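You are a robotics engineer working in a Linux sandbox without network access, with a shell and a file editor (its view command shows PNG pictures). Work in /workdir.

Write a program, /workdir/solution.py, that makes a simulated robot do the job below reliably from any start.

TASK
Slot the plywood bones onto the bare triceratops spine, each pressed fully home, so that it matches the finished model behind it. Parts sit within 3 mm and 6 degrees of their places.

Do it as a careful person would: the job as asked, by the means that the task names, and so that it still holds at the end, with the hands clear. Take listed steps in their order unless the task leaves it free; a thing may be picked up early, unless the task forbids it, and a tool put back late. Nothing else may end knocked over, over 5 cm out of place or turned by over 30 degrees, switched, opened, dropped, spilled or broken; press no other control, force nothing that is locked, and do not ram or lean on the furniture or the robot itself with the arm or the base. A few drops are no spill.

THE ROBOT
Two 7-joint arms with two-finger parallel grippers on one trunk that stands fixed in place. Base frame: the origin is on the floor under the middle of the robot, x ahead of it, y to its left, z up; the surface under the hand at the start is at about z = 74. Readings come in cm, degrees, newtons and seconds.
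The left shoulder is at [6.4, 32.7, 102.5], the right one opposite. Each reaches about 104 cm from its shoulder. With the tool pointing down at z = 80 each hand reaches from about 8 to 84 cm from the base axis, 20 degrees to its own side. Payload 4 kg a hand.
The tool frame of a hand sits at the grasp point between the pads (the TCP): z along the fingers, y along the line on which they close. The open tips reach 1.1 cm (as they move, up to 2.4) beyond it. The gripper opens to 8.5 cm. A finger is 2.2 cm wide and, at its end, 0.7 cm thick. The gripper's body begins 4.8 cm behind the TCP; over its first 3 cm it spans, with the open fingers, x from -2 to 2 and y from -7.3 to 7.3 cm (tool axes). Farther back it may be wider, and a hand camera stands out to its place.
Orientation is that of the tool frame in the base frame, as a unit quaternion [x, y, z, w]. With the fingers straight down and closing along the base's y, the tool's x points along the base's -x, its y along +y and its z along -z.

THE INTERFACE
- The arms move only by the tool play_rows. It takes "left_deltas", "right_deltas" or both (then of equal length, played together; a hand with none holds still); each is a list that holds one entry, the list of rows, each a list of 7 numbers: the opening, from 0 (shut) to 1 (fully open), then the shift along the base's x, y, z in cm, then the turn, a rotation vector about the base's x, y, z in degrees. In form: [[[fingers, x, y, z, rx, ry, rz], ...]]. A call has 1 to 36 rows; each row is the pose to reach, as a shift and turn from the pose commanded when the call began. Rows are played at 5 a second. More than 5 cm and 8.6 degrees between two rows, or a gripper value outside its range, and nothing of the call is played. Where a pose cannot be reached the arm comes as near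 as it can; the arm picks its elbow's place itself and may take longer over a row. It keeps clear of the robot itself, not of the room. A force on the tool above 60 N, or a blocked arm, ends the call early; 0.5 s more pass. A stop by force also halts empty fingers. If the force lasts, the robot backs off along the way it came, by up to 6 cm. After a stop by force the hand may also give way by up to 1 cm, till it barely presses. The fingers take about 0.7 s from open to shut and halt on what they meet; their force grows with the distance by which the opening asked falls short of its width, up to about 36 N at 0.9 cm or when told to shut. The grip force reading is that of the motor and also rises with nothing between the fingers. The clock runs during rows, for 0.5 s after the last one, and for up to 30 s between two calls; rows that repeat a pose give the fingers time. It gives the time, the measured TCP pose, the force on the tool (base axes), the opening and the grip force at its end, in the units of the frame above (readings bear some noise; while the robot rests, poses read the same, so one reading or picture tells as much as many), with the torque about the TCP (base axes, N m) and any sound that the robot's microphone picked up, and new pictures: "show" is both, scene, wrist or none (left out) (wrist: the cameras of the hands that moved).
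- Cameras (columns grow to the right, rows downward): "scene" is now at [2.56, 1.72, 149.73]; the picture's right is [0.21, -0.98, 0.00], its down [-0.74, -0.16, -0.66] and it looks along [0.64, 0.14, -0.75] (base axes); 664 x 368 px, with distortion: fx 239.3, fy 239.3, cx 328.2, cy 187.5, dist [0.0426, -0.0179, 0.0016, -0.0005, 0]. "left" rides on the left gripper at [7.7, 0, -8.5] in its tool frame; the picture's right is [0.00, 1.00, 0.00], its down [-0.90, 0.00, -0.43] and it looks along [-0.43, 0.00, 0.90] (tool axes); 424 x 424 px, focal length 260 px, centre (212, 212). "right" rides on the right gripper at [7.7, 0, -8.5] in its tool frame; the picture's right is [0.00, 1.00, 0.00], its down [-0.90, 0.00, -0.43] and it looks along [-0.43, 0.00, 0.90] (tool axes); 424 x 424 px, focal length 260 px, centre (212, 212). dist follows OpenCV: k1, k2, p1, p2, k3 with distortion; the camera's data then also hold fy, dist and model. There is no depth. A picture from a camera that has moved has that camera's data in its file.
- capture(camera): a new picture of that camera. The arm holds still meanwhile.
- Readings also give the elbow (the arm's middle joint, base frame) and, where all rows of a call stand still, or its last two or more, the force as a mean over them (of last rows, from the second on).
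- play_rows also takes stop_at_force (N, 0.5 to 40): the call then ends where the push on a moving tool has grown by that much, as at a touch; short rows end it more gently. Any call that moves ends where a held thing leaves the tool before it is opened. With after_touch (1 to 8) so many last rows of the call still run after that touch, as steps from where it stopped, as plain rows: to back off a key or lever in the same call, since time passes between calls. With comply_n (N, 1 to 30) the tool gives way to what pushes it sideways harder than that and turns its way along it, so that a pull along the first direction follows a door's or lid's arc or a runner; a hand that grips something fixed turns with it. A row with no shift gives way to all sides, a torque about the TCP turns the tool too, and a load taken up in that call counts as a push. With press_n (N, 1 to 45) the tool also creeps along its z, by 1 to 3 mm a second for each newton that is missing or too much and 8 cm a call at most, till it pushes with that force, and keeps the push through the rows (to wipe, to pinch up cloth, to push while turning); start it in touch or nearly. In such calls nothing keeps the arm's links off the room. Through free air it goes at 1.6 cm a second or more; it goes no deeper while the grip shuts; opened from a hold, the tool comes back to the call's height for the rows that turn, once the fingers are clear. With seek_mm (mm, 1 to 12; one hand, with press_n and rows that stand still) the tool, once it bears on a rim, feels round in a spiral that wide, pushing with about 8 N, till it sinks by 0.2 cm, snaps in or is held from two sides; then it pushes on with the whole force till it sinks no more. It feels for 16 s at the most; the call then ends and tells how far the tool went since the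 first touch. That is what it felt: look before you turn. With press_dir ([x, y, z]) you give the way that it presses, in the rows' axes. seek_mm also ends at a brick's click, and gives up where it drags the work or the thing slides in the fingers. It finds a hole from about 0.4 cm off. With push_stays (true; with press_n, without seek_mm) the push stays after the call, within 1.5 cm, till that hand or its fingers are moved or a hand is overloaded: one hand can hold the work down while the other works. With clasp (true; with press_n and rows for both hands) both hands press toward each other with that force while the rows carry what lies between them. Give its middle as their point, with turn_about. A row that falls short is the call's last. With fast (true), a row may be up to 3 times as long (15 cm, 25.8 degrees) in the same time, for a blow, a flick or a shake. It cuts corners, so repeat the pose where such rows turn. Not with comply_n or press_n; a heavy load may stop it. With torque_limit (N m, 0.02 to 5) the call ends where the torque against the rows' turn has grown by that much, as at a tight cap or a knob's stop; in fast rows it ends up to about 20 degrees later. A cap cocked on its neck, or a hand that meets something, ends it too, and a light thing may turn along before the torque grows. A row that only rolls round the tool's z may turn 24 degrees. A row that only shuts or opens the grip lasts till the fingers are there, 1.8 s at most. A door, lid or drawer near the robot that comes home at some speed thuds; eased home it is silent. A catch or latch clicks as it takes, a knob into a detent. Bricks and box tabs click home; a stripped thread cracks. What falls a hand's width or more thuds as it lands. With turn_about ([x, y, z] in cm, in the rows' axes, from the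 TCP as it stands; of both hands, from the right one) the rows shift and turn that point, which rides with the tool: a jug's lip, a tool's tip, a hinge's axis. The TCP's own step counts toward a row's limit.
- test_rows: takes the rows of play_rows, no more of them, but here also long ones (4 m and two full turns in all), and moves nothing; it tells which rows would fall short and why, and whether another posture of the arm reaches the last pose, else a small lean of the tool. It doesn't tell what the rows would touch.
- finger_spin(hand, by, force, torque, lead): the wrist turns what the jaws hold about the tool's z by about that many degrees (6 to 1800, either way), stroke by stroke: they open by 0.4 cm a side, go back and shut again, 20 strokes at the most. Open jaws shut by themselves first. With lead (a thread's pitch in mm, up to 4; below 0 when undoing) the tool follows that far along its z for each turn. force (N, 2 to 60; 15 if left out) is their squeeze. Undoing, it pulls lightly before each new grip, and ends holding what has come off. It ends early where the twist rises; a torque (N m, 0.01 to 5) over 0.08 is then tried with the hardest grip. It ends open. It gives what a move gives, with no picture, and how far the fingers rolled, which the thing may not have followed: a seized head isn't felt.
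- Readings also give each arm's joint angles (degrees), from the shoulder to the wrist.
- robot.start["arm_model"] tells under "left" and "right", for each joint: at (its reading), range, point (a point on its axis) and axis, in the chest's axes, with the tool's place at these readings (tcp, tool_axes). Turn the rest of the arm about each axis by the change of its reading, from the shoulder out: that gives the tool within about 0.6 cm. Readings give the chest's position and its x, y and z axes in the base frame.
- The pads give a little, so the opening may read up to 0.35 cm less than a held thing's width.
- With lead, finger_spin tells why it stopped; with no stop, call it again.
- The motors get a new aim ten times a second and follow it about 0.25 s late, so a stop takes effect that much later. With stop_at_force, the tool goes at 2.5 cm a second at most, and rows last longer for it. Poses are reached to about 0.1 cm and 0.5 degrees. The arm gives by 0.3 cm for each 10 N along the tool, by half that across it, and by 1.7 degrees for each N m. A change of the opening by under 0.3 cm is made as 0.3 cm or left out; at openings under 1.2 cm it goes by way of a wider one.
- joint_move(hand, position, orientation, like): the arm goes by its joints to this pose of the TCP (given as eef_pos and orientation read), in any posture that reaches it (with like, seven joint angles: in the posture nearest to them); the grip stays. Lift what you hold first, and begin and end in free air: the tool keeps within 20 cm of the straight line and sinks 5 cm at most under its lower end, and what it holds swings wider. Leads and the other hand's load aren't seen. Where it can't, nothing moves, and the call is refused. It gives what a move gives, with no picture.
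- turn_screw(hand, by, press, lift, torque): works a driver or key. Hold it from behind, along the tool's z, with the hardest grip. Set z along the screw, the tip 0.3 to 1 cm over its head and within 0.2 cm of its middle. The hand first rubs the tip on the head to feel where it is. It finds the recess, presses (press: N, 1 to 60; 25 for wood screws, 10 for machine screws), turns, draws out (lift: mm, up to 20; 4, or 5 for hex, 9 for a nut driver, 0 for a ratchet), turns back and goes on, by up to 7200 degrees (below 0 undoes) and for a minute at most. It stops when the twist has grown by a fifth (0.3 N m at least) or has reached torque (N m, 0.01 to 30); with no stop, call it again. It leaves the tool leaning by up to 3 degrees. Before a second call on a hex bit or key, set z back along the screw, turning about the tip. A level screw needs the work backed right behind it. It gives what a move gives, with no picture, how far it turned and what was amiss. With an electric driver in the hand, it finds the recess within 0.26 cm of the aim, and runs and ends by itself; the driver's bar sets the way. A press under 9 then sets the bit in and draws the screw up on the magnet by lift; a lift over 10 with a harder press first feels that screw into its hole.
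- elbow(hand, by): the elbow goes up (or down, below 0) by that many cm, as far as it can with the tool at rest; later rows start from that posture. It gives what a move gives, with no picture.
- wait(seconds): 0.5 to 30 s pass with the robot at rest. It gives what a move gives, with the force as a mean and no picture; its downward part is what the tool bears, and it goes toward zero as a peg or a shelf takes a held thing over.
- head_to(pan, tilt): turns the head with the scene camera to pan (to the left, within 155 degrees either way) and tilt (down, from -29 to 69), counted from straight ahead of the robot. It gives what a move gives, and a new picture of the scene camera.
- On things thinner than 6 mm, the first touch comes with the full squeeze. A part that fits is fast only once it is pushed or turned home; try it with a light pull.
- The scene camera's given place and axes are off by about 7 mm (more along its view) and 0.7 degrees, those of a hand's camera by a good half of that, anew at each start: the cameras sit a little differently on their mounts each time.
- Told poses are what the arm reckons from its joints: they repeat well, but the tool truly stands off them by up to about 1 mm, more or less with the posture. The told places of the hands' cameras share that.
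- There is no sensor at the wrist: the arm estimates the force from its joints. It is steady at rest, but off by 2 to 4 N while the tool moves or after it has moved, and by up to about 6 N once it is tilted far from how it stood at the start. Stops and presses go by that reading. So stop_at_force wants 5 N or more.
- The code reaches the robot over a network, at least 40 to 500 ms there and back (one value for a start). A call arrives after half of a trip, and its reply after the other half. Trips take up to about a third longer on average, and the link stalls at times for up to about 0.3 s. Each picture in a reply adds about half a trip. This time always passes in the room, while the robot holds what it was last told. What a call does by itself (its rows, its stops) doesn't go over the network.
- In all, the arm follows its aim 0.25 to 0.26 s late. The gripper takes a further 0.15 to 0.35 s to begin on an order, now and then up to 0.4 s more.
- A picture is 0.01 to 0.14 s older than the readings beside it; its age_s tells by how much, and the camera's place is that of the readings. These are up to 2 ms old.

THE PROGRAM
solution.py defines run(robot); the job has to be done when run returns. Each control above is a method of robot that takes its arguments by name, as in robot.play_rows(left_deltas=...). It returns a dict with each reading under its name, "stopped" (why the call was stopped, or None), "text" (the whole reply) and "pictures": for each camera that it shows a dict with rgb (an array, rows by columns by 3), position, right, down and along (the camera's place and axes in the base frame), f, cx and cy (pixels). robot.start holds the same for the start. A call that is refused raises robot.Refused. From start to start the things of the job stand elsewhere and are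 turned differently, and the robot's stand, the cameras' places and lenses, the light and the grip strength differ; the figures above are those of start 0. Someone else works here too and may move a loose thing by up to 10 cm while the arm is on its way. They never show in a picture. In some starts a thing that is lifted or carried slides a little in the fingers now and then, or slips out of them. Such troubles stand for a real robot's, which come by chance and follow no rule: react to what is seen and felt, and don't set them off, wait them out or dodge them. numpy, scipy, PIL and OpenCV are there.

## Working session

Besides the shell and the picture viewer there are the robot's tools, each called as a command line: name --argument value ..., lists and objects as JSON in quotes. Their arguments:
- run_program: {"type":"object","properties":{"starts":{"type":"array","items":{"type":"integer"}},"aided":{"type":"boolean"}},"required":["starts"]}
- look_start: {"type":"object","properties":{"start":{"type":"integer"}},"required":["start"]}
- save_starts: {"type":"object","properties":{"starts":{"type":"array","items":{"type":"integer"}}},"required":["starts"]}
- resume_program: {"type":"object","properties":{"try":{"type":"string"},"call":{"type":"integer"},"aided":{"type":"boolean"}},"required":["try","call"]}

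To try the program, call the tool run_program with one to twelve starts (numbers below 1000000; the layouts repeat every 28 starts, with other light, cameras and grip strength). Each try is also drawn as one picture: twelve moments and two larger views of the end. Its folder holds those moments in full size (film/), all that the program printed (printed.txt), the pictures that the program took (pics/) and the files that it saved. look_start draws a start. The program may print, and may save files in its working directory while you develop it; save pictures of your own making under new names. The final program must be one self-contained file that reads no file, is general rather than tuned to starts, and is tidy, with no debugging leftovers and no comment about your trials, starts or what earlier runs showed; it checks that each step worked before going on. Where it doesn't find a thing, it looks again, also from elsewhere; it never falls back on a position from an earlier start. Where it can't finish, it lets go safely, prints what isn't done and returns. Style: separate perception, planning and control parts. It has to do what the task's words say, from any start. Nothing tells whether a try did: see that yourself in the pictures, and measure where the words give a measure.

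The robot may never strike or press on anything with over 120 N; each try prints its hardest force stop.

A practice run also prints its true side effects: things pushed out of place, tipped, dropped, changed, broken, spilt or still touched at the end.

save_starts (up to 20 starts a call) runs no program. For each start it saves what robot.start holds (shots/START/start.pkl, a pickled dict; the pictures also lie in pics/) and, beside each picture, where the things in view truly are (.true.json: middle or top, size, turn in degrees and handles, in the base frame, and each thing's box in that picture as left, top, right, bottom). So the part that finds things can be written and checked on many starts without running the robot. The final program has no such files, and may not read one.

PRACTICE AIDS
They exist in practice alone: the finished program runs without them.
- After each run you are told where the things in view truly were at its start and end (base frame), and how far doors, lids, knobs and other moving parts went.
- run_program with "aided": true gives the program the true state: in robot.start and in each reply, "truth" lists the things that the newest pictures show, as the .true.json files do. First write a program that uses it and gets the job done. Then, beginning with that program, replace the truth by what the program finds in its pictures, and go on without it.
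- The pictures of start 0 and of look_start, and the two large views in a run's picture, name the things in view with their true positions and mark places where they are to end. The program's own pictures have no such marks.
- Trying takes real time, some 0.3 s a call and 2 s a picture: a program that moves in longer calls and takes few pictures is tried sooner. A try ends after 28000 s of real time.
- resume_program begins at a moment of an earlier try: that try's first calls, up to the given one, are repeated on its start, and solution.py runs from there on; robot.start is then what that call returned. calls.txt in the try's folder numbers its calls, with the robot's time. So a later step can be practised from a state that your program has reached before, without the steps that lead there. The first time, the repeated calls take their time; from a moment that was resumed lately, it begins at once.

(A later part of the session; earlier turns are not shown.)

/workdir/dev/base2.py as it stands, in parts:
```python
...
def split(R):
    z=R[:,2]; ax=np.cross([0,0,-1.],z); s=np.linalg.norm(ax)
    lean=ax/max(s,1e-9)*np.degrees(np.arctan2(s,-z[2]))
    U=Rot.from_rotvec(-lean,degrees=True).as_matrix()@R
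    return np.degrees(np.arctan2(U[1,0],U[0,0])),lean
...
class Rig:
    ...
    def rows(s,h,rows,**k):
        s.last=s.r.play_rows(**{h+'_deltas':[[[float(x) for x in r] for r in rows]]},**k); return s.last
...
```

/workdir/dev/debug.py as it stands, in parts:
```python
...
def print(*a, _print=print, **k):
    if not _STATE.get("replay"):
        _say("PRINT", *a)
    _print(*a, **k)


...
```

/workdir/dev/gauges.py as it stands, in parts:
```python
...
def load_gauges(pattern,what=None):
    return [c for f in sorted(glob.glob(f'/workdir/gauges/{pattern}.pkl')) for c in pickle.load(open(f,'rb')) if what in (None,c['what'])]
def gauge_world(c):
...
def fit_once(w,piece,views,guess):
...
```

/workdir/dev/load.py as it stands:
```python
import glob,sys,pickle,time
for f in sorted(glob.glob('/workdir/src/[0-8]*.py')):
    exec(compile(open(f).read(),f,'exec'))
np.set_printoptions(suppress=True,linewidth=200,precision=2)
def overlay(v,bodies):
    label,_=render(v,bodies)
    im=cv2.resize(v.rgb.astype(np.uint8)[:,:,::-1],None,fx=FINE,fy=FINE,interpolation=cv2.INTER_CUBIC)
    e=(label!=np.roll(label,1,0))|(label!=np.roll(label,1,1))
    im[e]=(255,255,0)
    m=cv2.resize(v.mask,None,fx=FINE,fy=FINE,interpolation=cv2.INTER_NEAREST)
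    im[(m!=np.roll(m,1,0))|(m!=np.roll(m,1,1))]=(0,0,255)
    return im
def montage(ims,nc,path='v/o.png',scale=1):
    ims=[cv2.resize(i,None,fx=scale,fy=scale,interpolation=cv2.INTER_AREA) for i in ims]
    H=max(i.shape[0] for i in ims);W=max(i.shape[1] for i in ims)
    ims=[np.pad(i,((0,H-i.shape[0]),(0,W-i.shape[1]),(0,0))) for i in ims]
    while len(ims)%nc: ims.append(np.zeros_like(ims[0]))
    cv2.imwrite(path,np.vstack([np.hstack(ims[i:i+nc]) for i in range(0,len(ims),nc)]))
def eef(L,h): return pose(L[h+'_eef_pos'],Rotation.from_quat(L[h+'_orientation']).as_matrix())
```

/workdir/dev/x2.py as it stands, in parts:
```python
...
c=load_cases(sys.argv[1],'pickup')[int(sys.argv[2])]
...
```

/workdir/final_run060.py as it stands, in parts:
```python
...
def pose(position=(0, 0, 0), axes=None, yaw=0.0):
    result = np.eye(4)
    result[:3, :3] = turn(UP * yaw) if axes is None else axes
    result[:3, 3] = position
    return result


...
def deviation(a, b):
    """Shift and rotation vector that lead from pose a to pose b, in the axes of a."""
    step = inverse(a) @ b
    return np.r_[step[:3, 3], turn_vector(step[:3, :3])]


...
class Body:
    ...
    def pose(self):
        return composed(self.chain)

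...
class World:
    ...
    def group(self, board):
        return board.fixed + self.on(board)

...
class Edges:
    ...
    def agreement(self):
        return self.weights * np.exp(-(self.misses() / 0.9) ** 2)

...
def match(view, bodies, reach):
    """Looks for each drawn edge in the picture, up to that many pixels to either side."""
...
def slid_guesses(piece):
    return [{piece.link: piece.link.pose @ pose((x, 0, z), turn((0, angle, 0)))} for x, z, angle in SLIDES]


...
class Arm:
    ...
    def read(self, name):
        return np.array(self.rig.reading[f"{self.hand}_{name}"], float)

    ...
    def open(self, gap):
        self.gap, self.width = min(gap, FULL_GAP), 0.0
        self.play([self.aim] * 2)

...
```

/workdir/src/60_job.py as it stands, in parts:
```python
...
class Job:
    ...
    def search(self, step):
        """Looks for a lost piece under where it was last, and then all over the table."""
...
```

View /workdir/v/o.png

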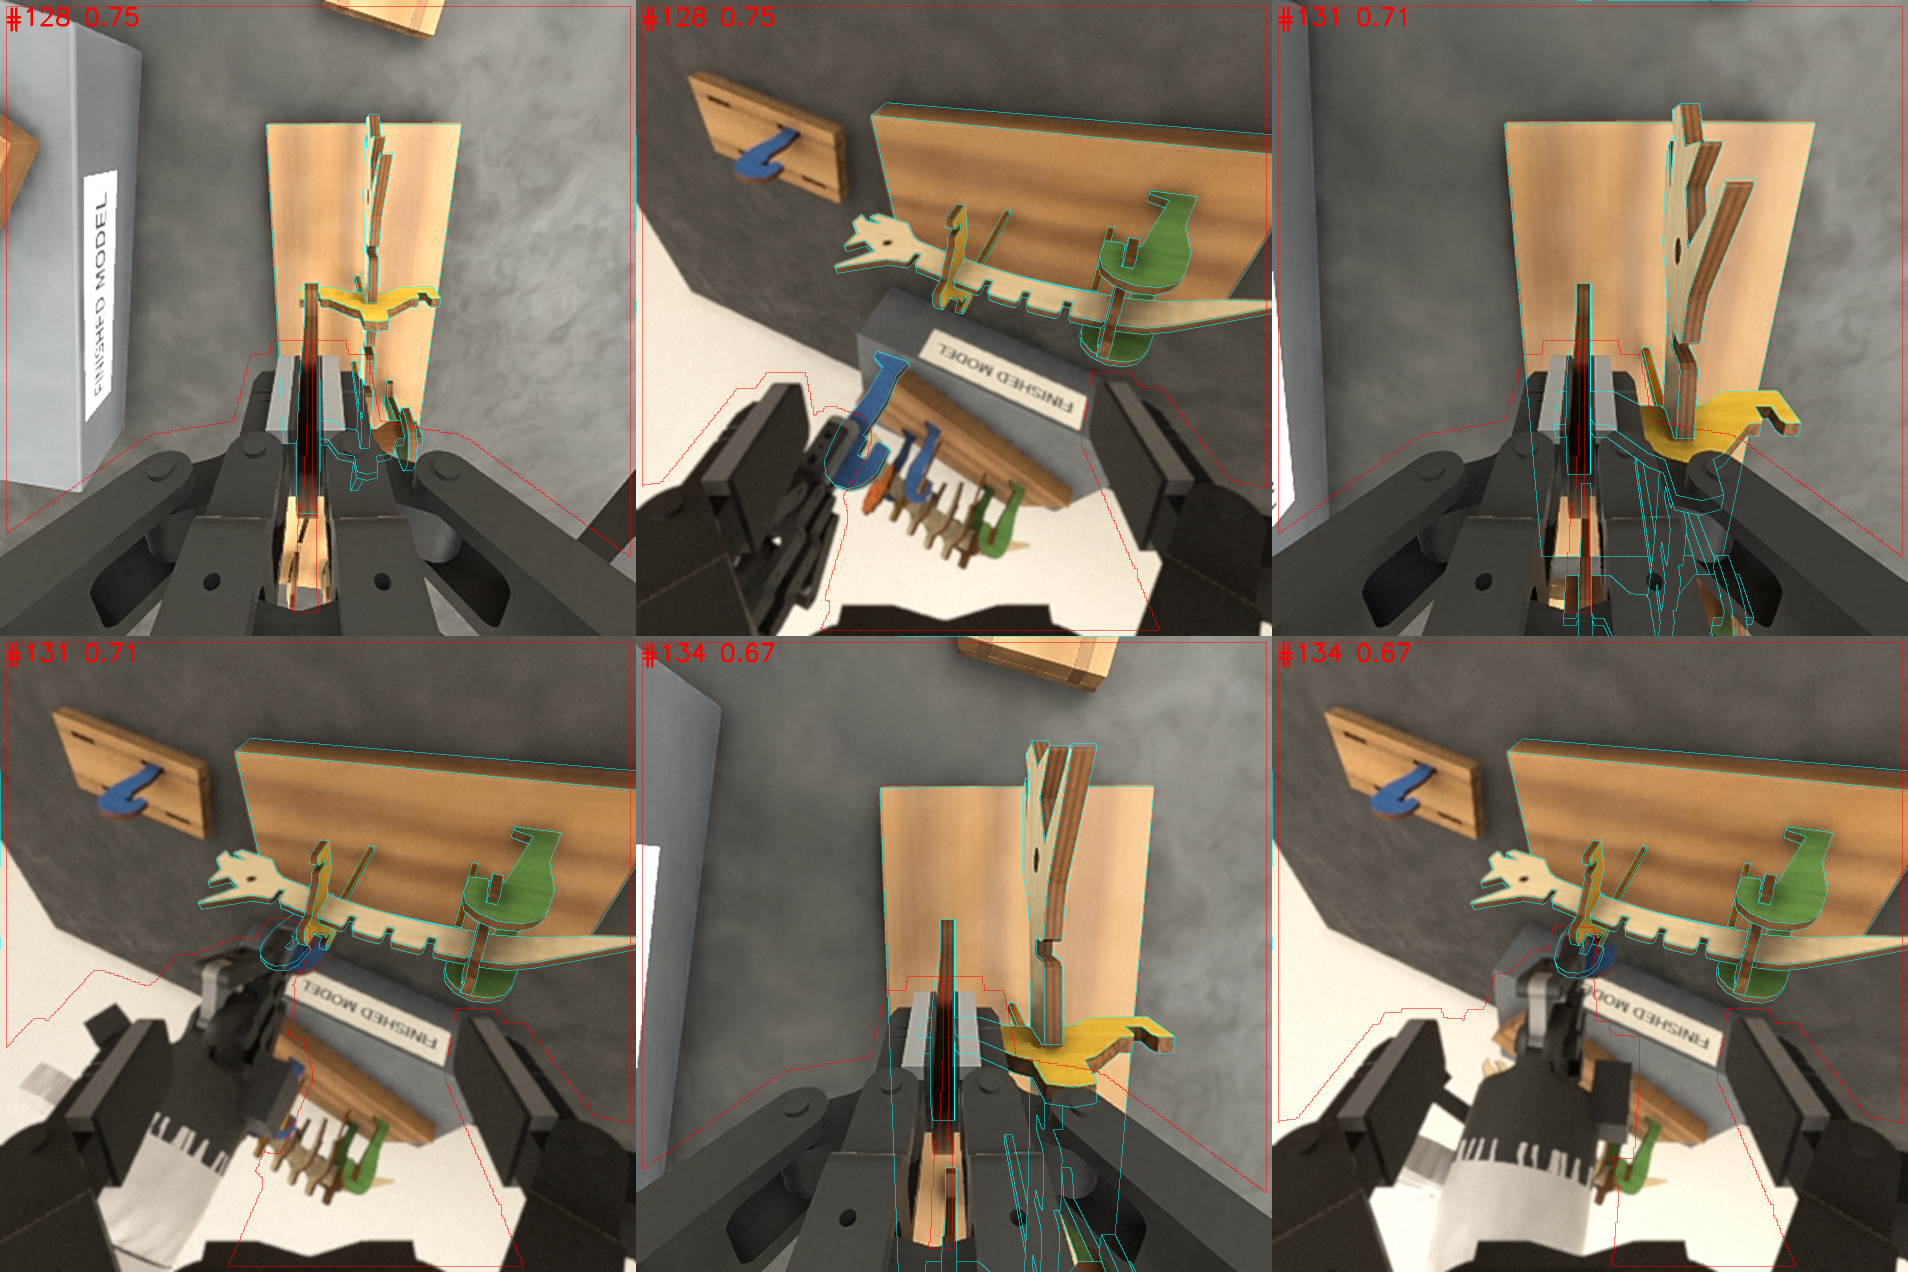

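```bash
cd /workdir; sed -n 260,300p src/30_perception.py; grep -n "^def vantage" -B32 -A42 src/40_planning.py; cat dev/gauges.py | head -60; ls gauges | head -40; ls runs/*/log.pkl | wc -l
```

```text
    freedom gives for each link how far it may be off: three shifts and three turns.
    """
    columns = {link: index for index, link in enumerate(freedom)}
    before = [link.pose.copy() for link in freedom]
    firmness = 1 / np.concatenate([np.maximum(spread, 1e-3) for spread in freedom.values()]) ** 2
    found = []
    for reach in reaches:
        found = [edges for view, bodies in scenes for edges in match(view, bodies, reach)]
        for _ in range(4):
            normal = np.diag(firmness)
            pull = np.concatenate([deviation(old, link.pose) for old, link in zip(before, freedom)]) * firmness
            for edges in found:
                misses, gradients = edges.misses(), edges.gradients(columns)
                weights = 0.1 * edges.weights / (1 + (misses / (0.25 * reach)) ** 2) ** 2
                normal += gradients.T @ (gradients * weights[:, None])
                pull += gradients.T @ (weights * misses)
            for link, step in zip(freedom, -np.linalg.solve(normal, pull).reshape(-1, 6)):
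                link.pose = link.pose @ pose(step[:3], turn(step[3:]))
    return found


def support(found, bodies, view=None):
    """The share of these bodies' edges that the pictures bear out."""
    values = [edges.agreement() for edges in found if edges.body in bodies and view in (None, edges.view)]
    return sum(value.sum() for value in values) / (sum(len(value) for value in values) + 15)


def colour_samples(bodies, frame):
    """Points that should show a certain colour, as (point in that frame, colour, weight)."""
    groups = {"wood": [], "surround": [], "ply": []}
    for body in bodies:
        plate, to_frame = body.plate, inverse(frame) @ body.pose
        if plate.colour == "wood":
            length, width, height = plate.high
            for x, y in itertools.product(np.linspace(-1, 1, 9) * (length - 0.7), np.linspace(-1, 1, 5) * (width - 0.7)):
                groups["wood"].append((transform(to_frame, (x, y, height)), "wood"))
            for share, side in itertools.product(np.linspace(-1, 1, 9), (-1, 1)):
                for x, y in ((share * length, side * (width + 1.8)), (side * (length + 1.8), share * width)):
                    groups["surround"].append((transform(to_frame, (x, y, height / 2)), "grey"))
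        elif plate is not POST:
            groups["ply"] += [(transform(to_frame, (x, 0, z)), plate.colour) for x, z in plate.inner_points(1.1)]
156-    return arm.model.eased(tool, transform(tool, far_end(load)))
157-
158-
159-def far_end(load):
160-    return load[load[:, 2] > load[:, 2].max() - 1].mean(0)
161-
162-
163-def route(world, arm, start, goal):
164-    """Paths up from the start, across, and down to the goal or to the ceiling over it."""
165-    pivot, shape = far_end(load_points(world, arm)), arm.shape
166-    tall = cloud(world.model.fixed if world.model.found else [])
167-    for ceiling in CEILING + np.array([0, 5, 10]):
168-        stops = [start, raised(world, arm, start, ceiling), raised(world, arm, goal, ceiling), raised(world, arm, goal)]
169-        legs = [line_path(arm.model, a, b, pivot) for a, b in zip(stops, stops[1:]) if max(separation(a, b)) > 0.02]
170-        if all(shape.clearance(tool, tall) > 2 for tool in sum(legs, [])[::3]):
171-            break
172-    return legs
173-
174-
175-def descent(world, arm, goal):
176-    """Paths to the point over a goal at the tool's present height, and straight down from there."""
177-    pivot = far_end(load_points(world, arm))
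178-    above = shifted(goal, UP * (transform(arm.aim, pivot) - transform(goal, pivot))[2])
179-    above = arm.model.eased(above, transform(above, pivot))
180-    return [line_path(arm.model, a, b, pivot) for a, b in ((arm.aim, above), (above, goal))]
181-
182-
183-def arm_gap(model, legs, spheres):
184-    """How near an arm comes to the other's spheres along these paths."""
185-    return min([sphere_gap(model.spheres(tool), spheres) for tool in sum(legs, [])[::-2]], default=np.inf)
186-
187-
188:def vantage(world, arm, target, distances, preference, obstacles=()):
189-    """The best viewpoint that an arm can get to and away from, or None.
190-
191-    obstacles are the other arm's spheres as it stands, and as it is going to stand.
192-    """
193-    things = cloud([body for body in world.bodies() if body not in world.on(arm)])
194-    model, shape = arm.model, arm.shape
195-    free = (tool for tool in viewpoints(model, target, distances, preference, arm.aim)
196-            if shape.lowest(tool) >= CEILING and shape.clearance(tool, things) > 2.5
197-            and all(arm_gap(model, [[tool]], spheres) > ARM_CLEARANCE + 1.5 for spheres in obstacles))
198-    for tool in itertools.islice(free, 25):
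199-        there_and_back = route(world, arm, arm.aim, tool) + route(world, arm, tool, model.park)
200-        if all(arm_gap(model, there_and_back, spheres) > ARM_CLEARANCE for spheres in obstacles[:1]):
201-            return tool
202-    return None
203-
204-
205-def viewpoints(model, target, distances, preference, near):
206-    """Tool poses whose camera looks at the target, the best and nearest first.
207-
208-    preference(direction, tool) rates a direction of view; less is better.
209-    """
210-    rated = []
211-    for lean, axes in leaning_axes((12, 24, 34, 44), 15):
212-        direction = axes @ CAMERA_AXES[:, 2]
213-        for rank, distance in enumerate(distances):
214-            tool = pose(target - distance * direction - axes @ CAMERA_PLACE, axes)
215-            cost = preference(direction, tool)
216-            if cost < np.inf:
217-                way = np.linalg.norm(tool[:3, 3] - near[:3, 3]) / 150 + np.linalg.norm(axes - near[:3, :3]) / 8
218-                rated.append((cost + model.strain(tool) + 0.3 * rank + lean / 200 + way, tool))
219-    return [tool for cost, tool in sorted(rated, key=by_first) if cost < np.inf]
220-
221-
222-def facing(normal, elevation):
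223-    """Prefers views of a face with that normal from about that many degrees above."""
224-    def preference(direction, _):
225-        squareness, steepness = abs(unit(direction[:2]) @ normal[:2]), np.degrees(np.arcsin(-direction[2]))
226-        if squareness < 0.55 or abs(steepness - elevation) > 16:
227-            return np.inf
228-        return 5 * (1 - min(squareness, 0.92)) ** 2 + ((steepness - elevation) / 16) ** 2
229-    return preference
230-
exec(open('/workdir/dev/load.py').read())
import os
from multiprocessing import Pool
cv2.setNumThreads(1)
def load_gauges(pattern,what=None):
    return [c for f in sorted(glob.glob(f'/workdir/gauges/{pattern}.pkl')) for c in pickle.load(open(f,'rb')) if what in (None,c['what'])]
def gauge_world(c):
    w=World(); w.dress_model(('middle rib','long rib','short rib'))
    for b in w.boards: b.link.pose=c['boards'][b.name].copy(); b.found=True
    hand=Board('hand'); hand.link.pose=c['hand'].copy(); hand.found=True
    names={b.name:b for b in w.boards+[w.table,w.nowhere,hand]}
    for p,(k,n,f,s) in zip(w.pieces,c['pieces']): p.put(names[n],f); p.seat=s
    views=[]
    for v in c['views']:
        V=View(v['picture'],Link(v['mount'])); V.mask=v['mask'].copy(); views.append(V)
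    return w,w.pieces[c['index']],views
def fit_once(w,piece,views,guess):
    own,other=views
    spine,mounted=w.group(w.spine),w.on(w.spine)
    w.spine.level()
    for b in mounted: b.link.pose=b.seat
    freedom={w.spine.link:STANDING,piece.link:GRIP_PLAY,other.slack:PAIR_PLAY,**{b.link:SEAT_PLAY for b in mounted}}
    piece.link.pose=guess; other.slack.pose=np.eye(4)
    found=fit([(v,spine+[piece]) for v in views],freedom,WIDE_STEPS)
    return found,spine
046_start230.pkl
046_start234.pkl
046_start235.pkl
048_start239.pkl
048_start240.pkl
46
```

```bash
cd /workdir; grep -ln "gauges/" dev/*.py; for f in $(grep -ln "dump.*gauges\|gauges.*wb" dev/*.py); do echo "== $f"; cat $f; done; ls -la gauges; ls runs/*/log.pkl | tr '\n' ' '
```

```text
dev/gauges.py
dev/h1.py
total 208796
drwxr-xr-x  2 agent agent     4096 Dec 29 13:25 .
drwxr-xr-x 25 agent agent     4096 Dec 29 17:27 ..
-rw-r--r--  1 agent agent 40509646 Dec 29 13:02 046_start230.pkl
-rw-r--r--  1 agent agent 38342150 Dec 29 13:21 046_start234.pkl
-rw-r--r--  1 agent agent 39788811 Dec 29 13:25 046_start235.pkl
-rw-r--r--  1 agent agent 36895966 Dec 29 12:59 048_start239.pkl
-rw-r--r--  1 agent agent 58250482 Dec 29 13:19 048_start240.pkl
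runs/008_start12/log.pkl runs/009_start0/log.pkl runs/009_start14/log.pkl runs/009_start19/log.pkl runs/009_start24/log.pkl runs/010_start0/log.pkl runs/010_start10/log.pkl runs/010_start16/log.pkl runs/010_start20/log.pkl runs/010_start22/log.pkl runs/010_start6/log.pkl runs/016_start105/log.pkl runs/034_start1012/log.pkl runs/034_start1016/log.pkl runs/038_start187/log.pkl runs/039_start187/log.pkl runs/042_start223/log.pkl runs/042_start224/log.pkl runs/042_start225/log.pkl runs/042_start226/log.pkl runs/042_start227/log.pkl runs/042_start228/log.pkl runs/042_start229/log.pkl runs/042_start230/log.pkl runs/043_start231/log.pkl runs/043_start232/log.pkl runs/043_start233/log.pkl runs/046_start230/log.pkl runs/046_start234/log.pkl runs/046_start235/log.pkl runs/046_start236/log.pkl runs/048_start239/log.pkl runs/048_start240/log.pkl runs/049_start240/log.pkl runs/049_start245/log.pkl runs/050_start400/log.pkl runs/050_start401/log.pkl runs/050_start402/log.pkl runs/050_start403/log.pkl runs/058_start249/log.pkl runs/058_start252/log.pkl runs/058_start255/log.pkl runs/058_start258/log.pkl runs/058_start261/log.pkl runs/058_start264/log.pkl runs/063_start295/log.pkl 
```

```bash
cd /workdir; cat dev/h1.py; echo ======; cat dev/h4.py | head -50; echo =====; grep -n "WIDE_STEPS" src/*.py | head -3; python3 - <<'EOF'
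import glob,re
# how often does a guess other than the first win at the spine, in the logged runs of the present fitting code?
for f in sorted(glob.glob('/workdir/runs/0[56]*/trace.txt')):
    if not re.search(r'/(050|056|058|063)_',f): continue
    L=open(f).read().split('\n'); n=0
    for i,l in enumerate(L):
        if re.match(r' *> gauge  ',l):
            n+=1
            r=[float(x) for x in re.search(r'fit \[([^\]]*)\]',L[i+1]).group(1).split()]
            if len(r)>1 and max(r[1:])>r[0]+0.07*(r[0]>0.5):
                g=re.search(r'grip \[([^\]]*)\]',L[i+3]); o=re.search(r'seat \[([^\]]*)\]',L[i+4])
                print(f.split('/')[-2],i,l.strip()[9:],r,'| grip',[g.group(1).split()[k] for k in (0,2,4)],'h',o.group(1).split()[2])
    print(f.split('/')[-2],'gauges',n)
EOF
```

```text
"""Replays a recorded try with its own program and keeps each call of gauge and gauge_seated as a case."""
import sys,pickle,glob,os
from multiprocessing import Pool
class Done(BaseException): pass
class Fake:
    class Refused(Exception): pass
        s.start,s.log=pickle.load(open(path+'/log.pkl','rb')); s.i=0
    def __getattr__(s,name):
        def f(**k):
            if s.i>=len(s.log): raise Done()
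            n,kk,r=s.log[s.i]; s.i+=1
            if n!=name or set(k)!=set(kk): raise Done()
            if isinstance(r,str): raise s.Refused(r)
            return r
        return f
def one(path):
    name=path.split('/')[-1]; out=f'/workdir/gauges/{name}.pkl'
    if os.path.exists(out): return name,'kept'
    G={'__name__':'x'}; exec(compile(open(path+'/solution.py').read(),'s','exec'),G)
    G['_say']=lambda *a:None; G['_case']=lambda *a,**k:None; G['_STATE']['replay']=True
    cases=[]
    def wrap(what):
        f=G[what]
        def g(w,piece,*views):
            c=dict(what=what,run=name,n=G['_STATE']['n'],boards={b.name:b.link.pose.copy() for b in w.boards},index=w.pieces.index(piece),
                   pieces=[(p.kind,getattr(p.carrier,'name',None) or 'hand',p.link.pose.copy(),p.seat) for p in w.pieces],hand=piece.carrier.link.pose.copy(),
                   grip=G['_STATE'].get('grip'),
                   views=[dict(picture=v._picture,mount=v.chain[1].pose.copy(),mask=v.mask.copy(),truth=v._truth) for v in views])
            c['rating']=r=f(w,piece,*views); c['after']=piece.link.pose.copy(); cases.append(c)
            return r
        G[what]=g
    wrap('gauge'); wrap('gauge_seated')
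    fake=Fake(path)
    try: G['run'](fake)
    except Done: pass
    pickle.dump(cases,open(out,'wb'))
    return name,len(cases),fake.i,len(fake.log)
if __name__=='__main__':
    import cv2; cv2.setNumThreads(1)
    print(one('/workdir/'+os.path.dirname(sys.argv[1])),flush=True)
======
exec(open('/workdir/dev/gauges.py').read())
cs=load_gauges(sys.argv[1],'gauge')
seen=set(); scenes=[]; freedom={}; mounts={}; spine_link=None
for c in cs:
    if c['n'] in seen or c['rating']<0.4: continue
    seen.add(c['n'])
    if len(seen)%2: continue
    w,p,views=gauge_world(c)
    group=w.group(w.spine)
    for b in w.on(w.spine): b.link.pose=b.seat
    freedom[w.spine.link]=STANDING
    for v,raw in zip(views,c['views']):
        key=tuple(raw['mount'].round(4).ravel())
        v.chain[1]=mounts.setdefault(key,Link(raw['mount']))
        freedom[v.slack]=ARM_PLAY; scenes.append((v,group+[p]))
    p.link.pose=c['after']; freedom[p.link]=GRIP_PLAY
for m in mounts.values(): freedom[m]=MOUNT_PLAY
before=[m.pose.copy() for m in mounts.values()]
found=fit(scenes,freedom,(6,4,3,2,2))
for b,m in zip(before,mounts.values()): print('mount',deviation(np.eye(4),b),'->',deviation(np.eye(4),m.pose),'change',deviation(b,m.pose))
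for (v,g),(u,_) in zip(scenes[::2],scenes[1::2]):
    print(g[-1].kind,'%.2f %.2f'%(board_support(found,g[:-1],v),board_support(found,g[:-1],u)),deviation(np.eye(4),v.slack.pose),deviation(np.eye(4),u.slack.pose),transform(g[0].chain[0].pose,(-0.575,0,0)))
=====
src/30_perception.py:8:WIDE_STEPS = (12, 9, 6, 4, 3, 2, 2)
src/35_estimation.py:27:        rating = rate(fit(scenes, freedom, WIDE_STEPS))
050_start400 gauges 20
050_start401 gauges 20
050_start402 gauges 21
050_start403 gauges 20
056_start267 gauges 19
058_start249 gauges 21
058_start252 gauges 20
058_start255 gauges 20
058_start258 gauges 20
058_start261 gauges 20
058_start264 gauges 20
063_start295 398 foreleg [0.6, 0.51, 0.71, 0.51, 0.53, 0.35, 0.48, 0.38] | grip ['-0.14', '-0.07', '13.73'] h 2.86
063_start295 gauges 29
```

```bash
cd /workdir; export OMP_NUM_THREADS=1 OPENBLAS_NUM_THREADS=1; (timeout 560 python3 dev/h1.py runs/063_start295/log.pkl 2>&1 | tail -1) & (timeout 560 python3 dev/h1.py runs/058_start255/log.pkl 2>&1 | tail -1); wait; ls gauges
```

```text
('058_start255', 30, 367, 367)
('063_start295', 39, 320, 320)
046_start230.pkl
046_start234.pkl
046_start235.pkl
048_start239.pkl
048_start240.pkl
058_start255.pkl
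063_start295.pkl
```

```bash
cd /workdir; cat > dev/m1.py <<'EOF'
exec(open('/workdir/dev/gauges.py').read())
def tally(c):
    w,p,views=gauge_world(c); first=p.link.pose.copy(); s0=w.spine.link.pose.copy(); rows=[]
    for g in slid_guesses(p)[:6]:
        w.spine.link.pose=s0.copy()
        found,spine=fit_once(w,p,views,g[p.link])
        per=[[e.agreement() for e in found if e.body is p and e.view is v] for v in views]
        a=[sum(x.sum() for x in v) for v in per]; n=[sum(len(x) for x in v) for v in per]
        d=deviation(c['grip'],p.link.pose)
        rows.append(f"{a[0]:.0f}/{n[0]}+{a[1]:.0f}/{n[1]} ({d[0]:.1f},{d[2]:.1f},{d[4]:.0f})")
    return f"{c['run'][4:]} #{c['n']} {p.kind[:4]} "+' | '.join(rows)
if __name__=='__main__':
    cs=[c for c in load_gauges(sys.argv[1],'gauge') if 'leg' in c['pieces'][c['index']][0]]
    with Pool(2) as P:
        for l in P.imap(tally,cs): print(l,flush=True)
EOF
export OMP_NUM_THREADS=1 OPENBLAS_NUM_THREADS=1; timeout 570 python3 dev/m1.py '0[56]*'
```

```text
start255 #133 hind 64/93+160/211 (0.0,0.0,1) | 61/92+158/211 (0.0,-0.0,1) | 62/93+157/207 (0.0,0.1,1) | 53/94+149/202 (0.0,0.1,0) | 60/93+149/200 (0.1,0.1,0) | 55/93+163/215 (-0.1,0.0,1)
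start255 #136 hind 86/96+86/118 (0.1,-0.0,-0) | 85/95+84/119 (0.1,-0.1,1) | 71/88+42/122 (-0.1,-0.0,10) | 79/95+73/111 (0.1,0.1,-2) | 85/95+81/114 (0.1,-0.0,-0) | 75/98+78/108 (-0.1,-0.0,2)
start255 #156 hind 43/93+180/256 (0.0,0.1,0) | 61/92+187/261 (0.1,0.1,0) | 54/92+184/261 (0.0,0.1,0) | 43/93+179/258 (0.1,0.1,-0) | 38/80+26/241 (1.1,0.0,1) | 10/113+33/218 (-1.1,0.1,-0)
start255 #159 hind 86/101+41/48 (0.1,-0.1,-0) | 87/102+40/49 (0.2,-0.1,-0) | 74/105+9/58 (-0.2,0.1,10) | 80/100+33/47 (0.3,0.0,-2) | 74/88+18/53 (0.9,-0.1,-5) | 67/110+29/49 (-0.5,-0.1,5)
start255 #178 fore 58/92+216/266 (0.1,-0.0,-0) | 57/92+212/263 (0.1,-0.0,-0) | 58/92+216/268 (0.0,-0.0,0) | 62/111+69/358 (0.2,-0.1,-13) | 34/118+17/156 (1.1,-0.0,-1) | 16/52+62/315 (-1.6,0.0,1)
start255 #181 fore 55/93+150/183 (0.0,-0.1,0) | 61/97+144/179 (0.0,-0.2,-0) | 65/92+124/164 (-0.1,-0.0,1) | 69/97+51/192 (0.0,-0.2,-8) | 43/125+30/94 (1.3,-0.1,3) | 69/94+103/177 (-0.1,-0.1,-0)
start255 #216 fore 67/98+214/273 (-0.0,0.1,0) | 75/94+198/272 (0.0,-0.0,-0) | 70/101+216/274 (-0.0,0.1,0) | 33/153+55/293 (0.1,0.1,-14) | 66/96+218/278 (0.0,0.1,-0) | 45/161+59/288 (-1.6,0.2,-1)
start255 #219 fore 57/79+41/57 (-0.0,-0.0,-0) | 60/82+13/45 (0.0,-0.8,0) | 15/53+3/10 (-0.1,0.2,13) | 39/144+15/68 (-0.0,-0.1,-14) | 47/73+34/48 (0.9,0.1,-7) | 37/131+16/97 (-1.1,-0.1,1)
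start295 #82 hind 67/107+143/284 (0.1,-0.2,-1) | 65/98+150/295 (0.1,-0.2,-1) | 60/109+41/276 (-0.0,-0.3,10) | 48/88+17/289 (0.2,-0.1,-14) | 43/86+30/230 (0.9,-0.2,-5) | 41/125+27/263 (-1.0,-0.4,7)
start295 #85 hind 86/103+15/49 (0.1,-0.2,-0) | 86/97+4/75 (0.4,-1.0,-0) | 80/107+10/53 (-0.1,-0.2,12) | 57/98+13/100 (0.2,-0.0,-13) | 69/85+11/60 (0.9,-0.1,-6) | 49/122+5/41 (-0.7,-0.2,5)
start295 #106 hind 71/101+84/232 (0.1,0.0,-1) | 56/104+114/239 (0.1,-0.2,-0) | 71/101+41/306 (-0.2,0.2,14) | 57/100+39/244 (0.3,-0.0,-12) | 34/84+38/241 (1.1,0.1,-1) | 24/141+44/256 (-1.6,0.5,4)
start295 #109 hind 91/102+94/146 (0.2,-0.0,-1) | 74/111+35/133 (0.1,-0.6,-0) | 81/106+49/169 (0.0,-0.0,7) | 67/97+34/135 (0.2,0.0,-8) | 46/85+18/145 (1.0,0.2,-2) | 54/123+28/133 (-0.7,0.1,5)
start295 #128 fore 57/93+172/266 (0.1,-0.1,0) | 60/96+176/265 (0.0,-0.1,1) | 62/94+172/270 (0.0,-0.1,1) | 69/100+30/282 (0.2,-0.0,-10) | 39/109+23/230 (1.1,-0.1,0) | 35/79+56/332 (-1.2,0.0,-3)
start295 #131 fore 80/94+16/83 (-0.0,-0.1,-1) | 76/90+4/83 (-0.3,-0.9,-1) | 65/89+0/6 (-0.1,-0.1,14) | 71/101+17/93 (0.2,-0.3,-14) | 50/112+35/67 (0.8,-0.0,-6) | 41/73+17/111 (-1.2,-0.4,-2)
start295 #134 fore 66/90+4/27 (-0.2,-0.1,11) | 64/88+4/38 (-0.5,-1.0,12) | 48/63+1/26 (-0.2,-0.1,26) | 88/97+18/75 (-0.0,-0.1,-1) | 39/105+1/23 (0.9,-0.3,13) | 48/61+9/66 (-1.3,0.2,12)
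start295 #137 fore 69/94+6/23 (-0.1,-0.3,11) | 66/92+5/35 (-0.3,-1.1,11) | 51/71+1/22 (-0.0,-0.1,24) | 88/99+17/80 (0.2,-0.1,-3) | 54/112+4/21 (0.7,-0.3,6) | 41/63+21/94 (-1.3,-0.1,10)
start295 #143 fore 74/97+5/30 (0.1,-0.3,8) | 71/98+6/33 (-0.2,-1.2,12) | 54/75+0/21 (0.1,-0.3,24) | 91/101+23/84 (0.3,-0.2,-5) | 57/116+5/20 (0.8,-0.5,5) | 45/62+20/87 (-1.3,-0.2,9)
start295 #148 fore 81/100+1/37 (0.1,-0.4,6) | 69/100+6/32 (-0.2,-1.2,10) | 59/78+0/23 (0.1,-0.3,21) | 91/102+14/78 (0.3,-0.3,-6) | 52/118+2/19 (1.0,-0.5,4) | 49/69+25/105 (-1.1,-0.3,6)
start295 #153 fore 80/101+31/60 (0.3,-0.2,-2) | 86/98+13/67 (-0.1,-1.4,-0) | 63/93+0/21 (0.1,-0.4,18) | 98/106+17/88 (0.3,-0.4,-7) | 54/119+5/24 (1.0,-0.5,2) | 54/74+33/119 (-1.1,-0.4,5)
start295 #156 fore 96/104+17/79 (0.4,-0.1,-4) | 90/100+15/83 (0.0,-1.2,-5) | 76/101+0/11 (0.2,-0.2,10) | 90/112+10/109 (0.5,-0.4,-15) | 65/120+4/39 (1.2,-0.2,-5) | 71/91+16/107 (-0.8,-0.6,-0)
start295 #163 fore 94/102+20/89 (0.3,-0.2,-5) | 85/101+11/98 (0.2,-0.7,-6) | 74/98+0/8 (0.2,-0.1,9) | 87/105+11/102 (0.6,-0.3,-18) | 44/129+32/65 (1.2,0.0,-9) | 50/82+24/134 (-0.7,-0.4,-4)
start295 #166 fore 78/98+3/35 (0.3,-0.0,5) | 71/98+5/40 (-0.1,-1.0,9) | 60/75+1/18 (0.2,-0.0,22) | 89/105+20/84 (0.4,-0.2,-5) | 54/116+2/6 (1.1,-0.1,4) | 48/71+19/87 (-1.0,-0.0,8)
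start295 #169 fore 94/103+20/68 (0.4,0.1,-2) | 86/99+13/71 (-0.0,-1.0,-0) | 64/99+1/14 (0.2,-0.0,18) | 98/106+17/86 (0.4,-0.2,-5) | 57/121+4/17 (1.2,-0.2,2) | 57/75+21/97 (-0.9,-0.2,5)
start295 #189 fore 64/97+190/264 (0.0,-0.1,1) | 65/97+189/266 (0.0,-0.1,1) | 62/95+187/268 (0.0,-0.1,1) | 61/88+44/305 (0.2,-0.2,-14) | 38/127+29/203 (1.1,-0.1,0) | 36/58+56/303 (-1.3,-0.0,1)
start295 #192 fore 74/94+113/154 (-0.0,-0.0,0) | 76/97+115/165 (0.0,-0.1,-0) | 72/94+115/163 (-0.1,0.0,1) | 73/103+35/155 (0.2,-0.3,-15) | 64/106+46/140 (0.7,0.0,-6) | 39/69+36/183 (-1.3,-0.3,-2)
```

```bash
cd /workdir; ls; wc -l src/*.py; cmp solution.py final_run060.py && echo same; cat src/35_estimation.py
```

```text
__pycache__
cases
dev
final_run023.py
final_run035.py
final_run040.py
final_run047.py
final_run051.py
final_run060.py
gauges
lines.txt
pics
runs
shots
solution.py
src
src_ctx11
src_ctx12
src_ctx13
src_ctx14
src_ctx15
src_ctx16
src_ctx16a
src_ctx4
src_ctx5
src_ctx6
src_ctx7
src_ctx8
src_ctx9
start0
v
    26 src/00_head.py
   152 src/10_geometry.py
   222 src/20_kit.py
    74 src/25_hand.py
   325 src/30_perception.py
   187 src/35_estimation.py
   220 src/36_strays.py
   423 src/40_planning.py
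   384 src/45_regrasping.py
   167 src/50_control.py
   659 src/60_job.py
  2839 total
same


CERTAIN, SURE, FAIR, CLEAR_LEAD = 0.6, 0.5, 0.38, 0.07
STANDING = (2, 2, 0.06, 0.1, 0.1, 5)
MOUNT_PLAY = (0.4, 0.4, 0.7, 0.5, 0.5, 0.5)
ARM_PLAY = (0.04, 0.04, 0.04, 0.07, 0.07, 0.07)
PAIR_PLAY = (0.12, 0.12, 0.12, 0.15, 0.15, 0.15)
GRIP_PLAY = (0.6, 0.08, 0.6, 0.5, 8, 0.5)
SEAT_PLAY = (0.05, 0.05, 0.05, 0.7, 0.7, 0.7)
LOOSE_PLAY = (1, 1, 1, 15, 15, 15)
# How a piece may have slid between the pads: along its x and z, and about its normal.
SLIDES = ((0, 0, 0), (0, -1, 0), (0, 0, 14), (0, 0, -14), (1.2, 0, 0), (-1.2, 0, 0), (0, -2, 0), (0, -3, 0))


def best_fit(scenes, freedom, guesses, rate, enough=SURE, rivals=1):
    """Fits from one guess ({link: pose}) after another and keeps the best fit. Returns its rating; 0 if none is fair.

    A sure fit yields only to a clearly better one. A good enough one ends the search, once that many rivals are tried.
    """
    for view, _ in scenes:
        view.slack.pose = np.eye(4)
    before = {link: link.pose for link in freedom}
    best, kept = FAIR, before
    for tried, guess in enumerate(guesses, 1):
        for link in freedom:
            link.pose = guess.get(link, before[link])
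        rating = rate(fit(scenes, freedom, WIDE_STEPS))
        if rating > best + CLEAR_LEAD * (best > SURE):
            best, kept = rating, {link: link.pose for link in freedom}
        for link in freedom:
            link.pose = kept[link]
        if best > enough and tried >= rivals:
            break
    return 0 if kept is before else best


def board_support(found, group, view=None):
    """A board counts as seen only if both its wood and its plywood are."""
    return np.sqrt(support(found, group[:1], view) * support(found, group[1:] or group, view))


def table_outline(view):
    """The corners (x, y) of the table's top, from a picture of all of it."""
    xs, ys = np.arange(10.0, 135), np.arange(-95.0, 96)
    grid = np.stack(np.broadcast_arrays(xs[:, None], ys, TABLE_HEIGHT), -1)
    plain = (view.sample(view.likeness("grey"), grid) > 0) & (np.abs(view.sample(view.shade[..., 2], grid)) < 0.55)
    _, parts = cv2.connectedComponents(cv2.morphologyEx(plain.astype(np.uint8), cv2.MORPH_OPEN, np.ones((5, 5))))
    middle = parts[30:75, 60:130]
    rows, columns = np.nonzero(parts == np.bincount(middle[middle > 0], minlength=1).argmax())
    return cv2.convexHull(np.c_[xs[rows], ys[columns]].astype(np.float32))[:, 0]


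def can_stand(world, board, place):
    """Whether a pose is on the table, clear of the other boards, and not yet ruled out."""
    if any(separation(place, old)[0] < 6 for old in board.not_at):
        return False
    core = transform(place, 0.8 * board.fixed[0].plate.cloud * (1, 1, 0) + UP)
    return board is world.model or (world.inside_table(place[:3, 3]) > 7 and all(
        other.fixed[0].distances(core).min() > 0 for other in world.boards if other.found))


def both_ways(world, board, place):
    """A pose of a board and its reverse; first the one that points as the board is believed to."""
    reverse = place @ pose((2 * BASE_OFFSET * (board not in world.holders), 0, 0), yaw=180)
    return sorted((place, reverse), key=lambda way: separation(board.link.pose, way)[1])


def survey(world, view, least):
    """Finds roughly where the boards stand, in a picture of the whole table. least is the lowest score that counts."""
    if world.table_top is None:
        world.table_top = table_outline(view)
    low, high = world.table_top.min(0), world.table_top.max(0)
    for board in [world.spine, *world.holders, world.model]:
        group = world.intact(board)
        if not board.found:
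            area = ((high[0] - 40, low[1] + 9), high + (5, -9)) if board is world.model else (low + 7, (88, high[1] - 9))
            for score, place in search(view, colour_samples(group, board.link.pose), board.height, *area, 1.0, 25):
                if score > least and can_stand(world, board, place):
                    board.link.pose = both_ways(world, board, place)[0] if board.measured else place
                    board.found = True
                    break
        if board.found:
            view.hide([transform(body.pose, body.plate.points) for body in group], 1)


def board_guesses(world, board, view):
    """Where a board was, and then where the colours suggest that it is now.

    A holder that is no longer full looks much the same either way round, so it keeps its way.
    """
    was, group = board.link.pose, world.intact(board)
    samples = colour_samples(group, was)
    yield {board.link: was}
    for _, place in search(view, samples, board.height, was[:2, 3] - 13, was[:2, 3] + 13, 0.5, 3):
        ways = both_ways(world, board, place)
        if board in world.holders:
            ways = [place] if len(group) > len(STOCK[board.name]) else ways[:1]
        yield from ({board.link: way} for way in ways)


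def locate(world, board, view, play):
    """Measures where a board stands, if the view shows it. Its edges alone may hide a shift along them."""
    group = world.intact(board)
    board.level()
    was = board.link.pose
    seen = best_fit([(view, group)], {board.link: STANDING, view.slack: play}, board_guesses(world, board, view),
                    lambda found: board_support(found, group), rivals=2 if board in world.holders else 3)
    board.measured = bool(board.measured or seen)
    if separation(was, board.link.pose)[0] > 2:
        board.slid_from = None
    return seen


def reconciled(mount, sightings):
    """A guess at a camera's shift on its mount, and at the boards' poses, on which all the sightings agree."""
    boards = list(dict.fromkeys(board for _, board, _ in sightings))
    slopes, misses = [0.1 * np.eye(3, 3 + 2 * len(boards))], [np.zeros(3)]
    for view, board, place in sightings:
        camera = composed(view.chain[:2])
        slopes.append(np.hstack([camera[:3, :3]] + [-np.eye(3, 2) * (each is board) for each in boards]))
        misses.append(board.link.pose[:3, 3] - transform(camera @ inverse(view.pose), place[:3, 3]))
    shifts = np.linalg.lstsq(np.vstack(slopes), np.concatenate(misses), rcond=None)[0]
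    moved = {board.link: shifted(board.link.pose, (*shift, 0)) for board, shift in zip(boards, shifts[3:].reshape(-1, 2))}
    return {mount: mount.pose @ pose(shifts[:3]), **moved}


def calibrate(world, mount, sightings):
    """Measures a camera's mount from sightings of boards that stood still: (view, board, its pose by that view)."""
    scenes = [(view, world.group(board)) for view, board, _ in sightings]
    freedom = {mount: MOUNT_PLAY, **{board.link: STANDING for _, board, _ in sightings},
               **{view.slack: ARM_PLAY for view, _ in scenes}}
    return best_fit(scenes, freedom, [{}, reconciled(mount, sightings)],
                    lambda found: min(board_support(found, group, view) for view, group in scenes))


def rib_evidence(world, view):
    """For each order of the ribs, how well the finished model in this view bears it out."""
    evidence = {}
    for ribs in itertools.permutations(RIBS):
        world.dress_model(ribs)
        found = match(view, world.model.fixed, 2)
        evidence[ribs] = sum((edges.agreement() - 0.4).sum() for edges in found)
    return evidence


def slid_guesses(piece):
    return [{piece.link: piece.link.pose @ pose((x, 0, z), turn((0, angle, 0)))} for x, z, angle in SLIDES]


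def gauge_spin(world, frill, own, other):
    """The frill's scalloped rim fits at several angles. Finds the one at which its slot fits too."""
    spins = [turned_about(np.eye(4), (0, angle, 0), frill.plate.middle) for angle in SCALLOP * np.array([0, 1, -1, 2, -2])]
    best_fit([(view.around(frill.middle, 8), world.bodies()) for view in (own, other)],
             {frill.link: GRIP_PLAY, other.slack: PAIR_PLAY}, [{frill.link: frill.link.pose @ spin} for spin in spins],
             lambda found: support(found, [frill]), rivals=len(spins))


def fit_at_spine(world, piece, views, freedom, guesses):
    """Fits a piece and the spine together. The piece's edges choose the guess; the rating is that of the worse seen."""
    spine = world.group(world.spine)
    bodies = list(dict.fromkeys(spine + [piece]))
    rating = best_fit([(view, bodies) for view in views], {world.spine.link: STANDING, **freedom}, guesses,
                      lambda found: 1.2 * support(found, [piece]) * (board_support(found, spine) > FAIR), 1.2 * CERTAIN)
    return rating and min(rating, board_support([edges for view in views for edges in match(view, bodies, 2)], spine))


def gauge(world, piece, own, other):
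    """Measures the spine and a piece held over it, with the holding hand's camera and the other's."""
    mounted = world.on(world.spine)
    world.spine.level()
    for bone in mounted:
        bone.link.pose = bone.seat
    freedom = {piece.link: GRIP_PLAY, other.slack: PAIR_PLAY, **{bone.link: SEAT_PLAY for bone in mounted}}
    return fit_at_spine(world, piece, (own, other), freedom, slid_guesses(piece))


def gauge_held(world, piece, views, by_faces):
    """Measures how a piece lies in a hand. The first view is that hand's own."""
    freedom = {piece.link: GRIP_PLAY if by_faces else LOOSE_PLAY, **{view.slack: PAIR_PLAY for view in views[1:]}}
    return best_fit([(view.around(piece.middle, 8), world.bodies()) for view in views], freedom, slid_guesses(piece),
                    lambda found: support(found, [piece]), CERTAIN)


def gauge_seated(world, piece, view):
    """Measures how a released piece sits on the spine."""
    guesses = [{piece.link: shifted(piece.link.pose, UP * height)} for height in (0, 1.2)]
    return fit_at_spine(world, piece, [view], {piece.link: (0.1, 0.1, 0.6, 1, 4, 1), view.slack: PAIR_PLAY}, guesses)
```

```bash
cd /workdir; cat dev/gauges.py; echo ------; cat dev/m1.py; ls gauges
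```

```text
exec(open('/workdir/dev/load.py').read())
import os
from multiprocessing import Pool
cv2.setNumThreads(1)
def load_gauges(pattern,what=None):
    return [c for f in sorted(glob.glob(f'/workdir/gauges/{pattern}.pkl')) for c in pickle.load(open(f,'rb')) if what in (None,c['what'])]
def gauge_world(c):
    w=World(); w.dress_model(('middle rib','long rib','short rib'))
    for b in w.boards: b.link.pose=c['boards'][b.name].copy(); b.found=True
    hand=Board('hand'); hand.link.pose=c['hand'].copy(); hand.found=True
    names={b.name:b for b in w.boards+[w.table,w.nowhere,hand]}
    for p,(k,n,f,s) in zip(w.pieces,c['pieces']): p.put(names[n],f); p.seat=s
    views=[]
    for v in c['views']:
        V=View(v['picture'],Link(v['mount'])); V.mask=v['mask'].copy(); views.append(V)
    return w,w.pieces[c['index']],views
def fit_once(w,piece,views,guess):
    own,other=views
    spine,mounted=w.group(w.spine),w.on(w.spine)
    w.spine.level()
    for b in mounted: b.link.pose=b.seat
    freedom={w.spine.link:STANDING,piece.link:GRIP_PLAY,other.slack:PAIR_PLAY,**{b.link:SEAT_PLAY for b in mounted}}
    piece.link.pose=guess; other.slack.pose=np.eye(4)
    found=fit([(v,spine+[piece]) for v in views],freedom,WIDE_STEPS)
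    return found,spine
------
exec(open('/workdir/dev/gauges.py').read())
def tally(c):
    w,p,views=gauge_world(c); first=p.link.pose.copy(); s0=w.spine.link.pose.copy(); rows=[]
    for g in slid_guesses(p)[:6]:
        w.spine.link.pose=s0.copy()
        found,spine=fit_once(w,p,views,g[p.link])
        per=[[e.agreement() for e in found if e.body is p and e.view is v] for v in views]
        a=[sum(x.sum() for x in v) for v in per]; n=[sum(len(x) for x in v) for v in per]
        d=deviation(c['grip'],p.link.pose)
        rows.append(f"{a[0]:.0f}/{n[0]}+{a[1]:.0f}/{n[1]} ({d[0]:.1f},{d[2]:.1f},{d[4]:.0f})")
    return f"{c['run'][4:]} #{c['n']} {p.kind[:4]} "+' | '.join(rows)
if __name__=='__main__':
    cs=[c for c in load_gauges(sys.argv[1],'gauge') if 'leg' in c['pieces'][c['index']][0]]
    with Pool(2) as P:
        for l in P.imap(tally,cs): print(l,flush=True)
046_start230.pkl
046_start234.pkl
046_start235.pkl
048_start239.pkl
048_start240.pkl
058_start255.pkl
063_start295.pkl
```

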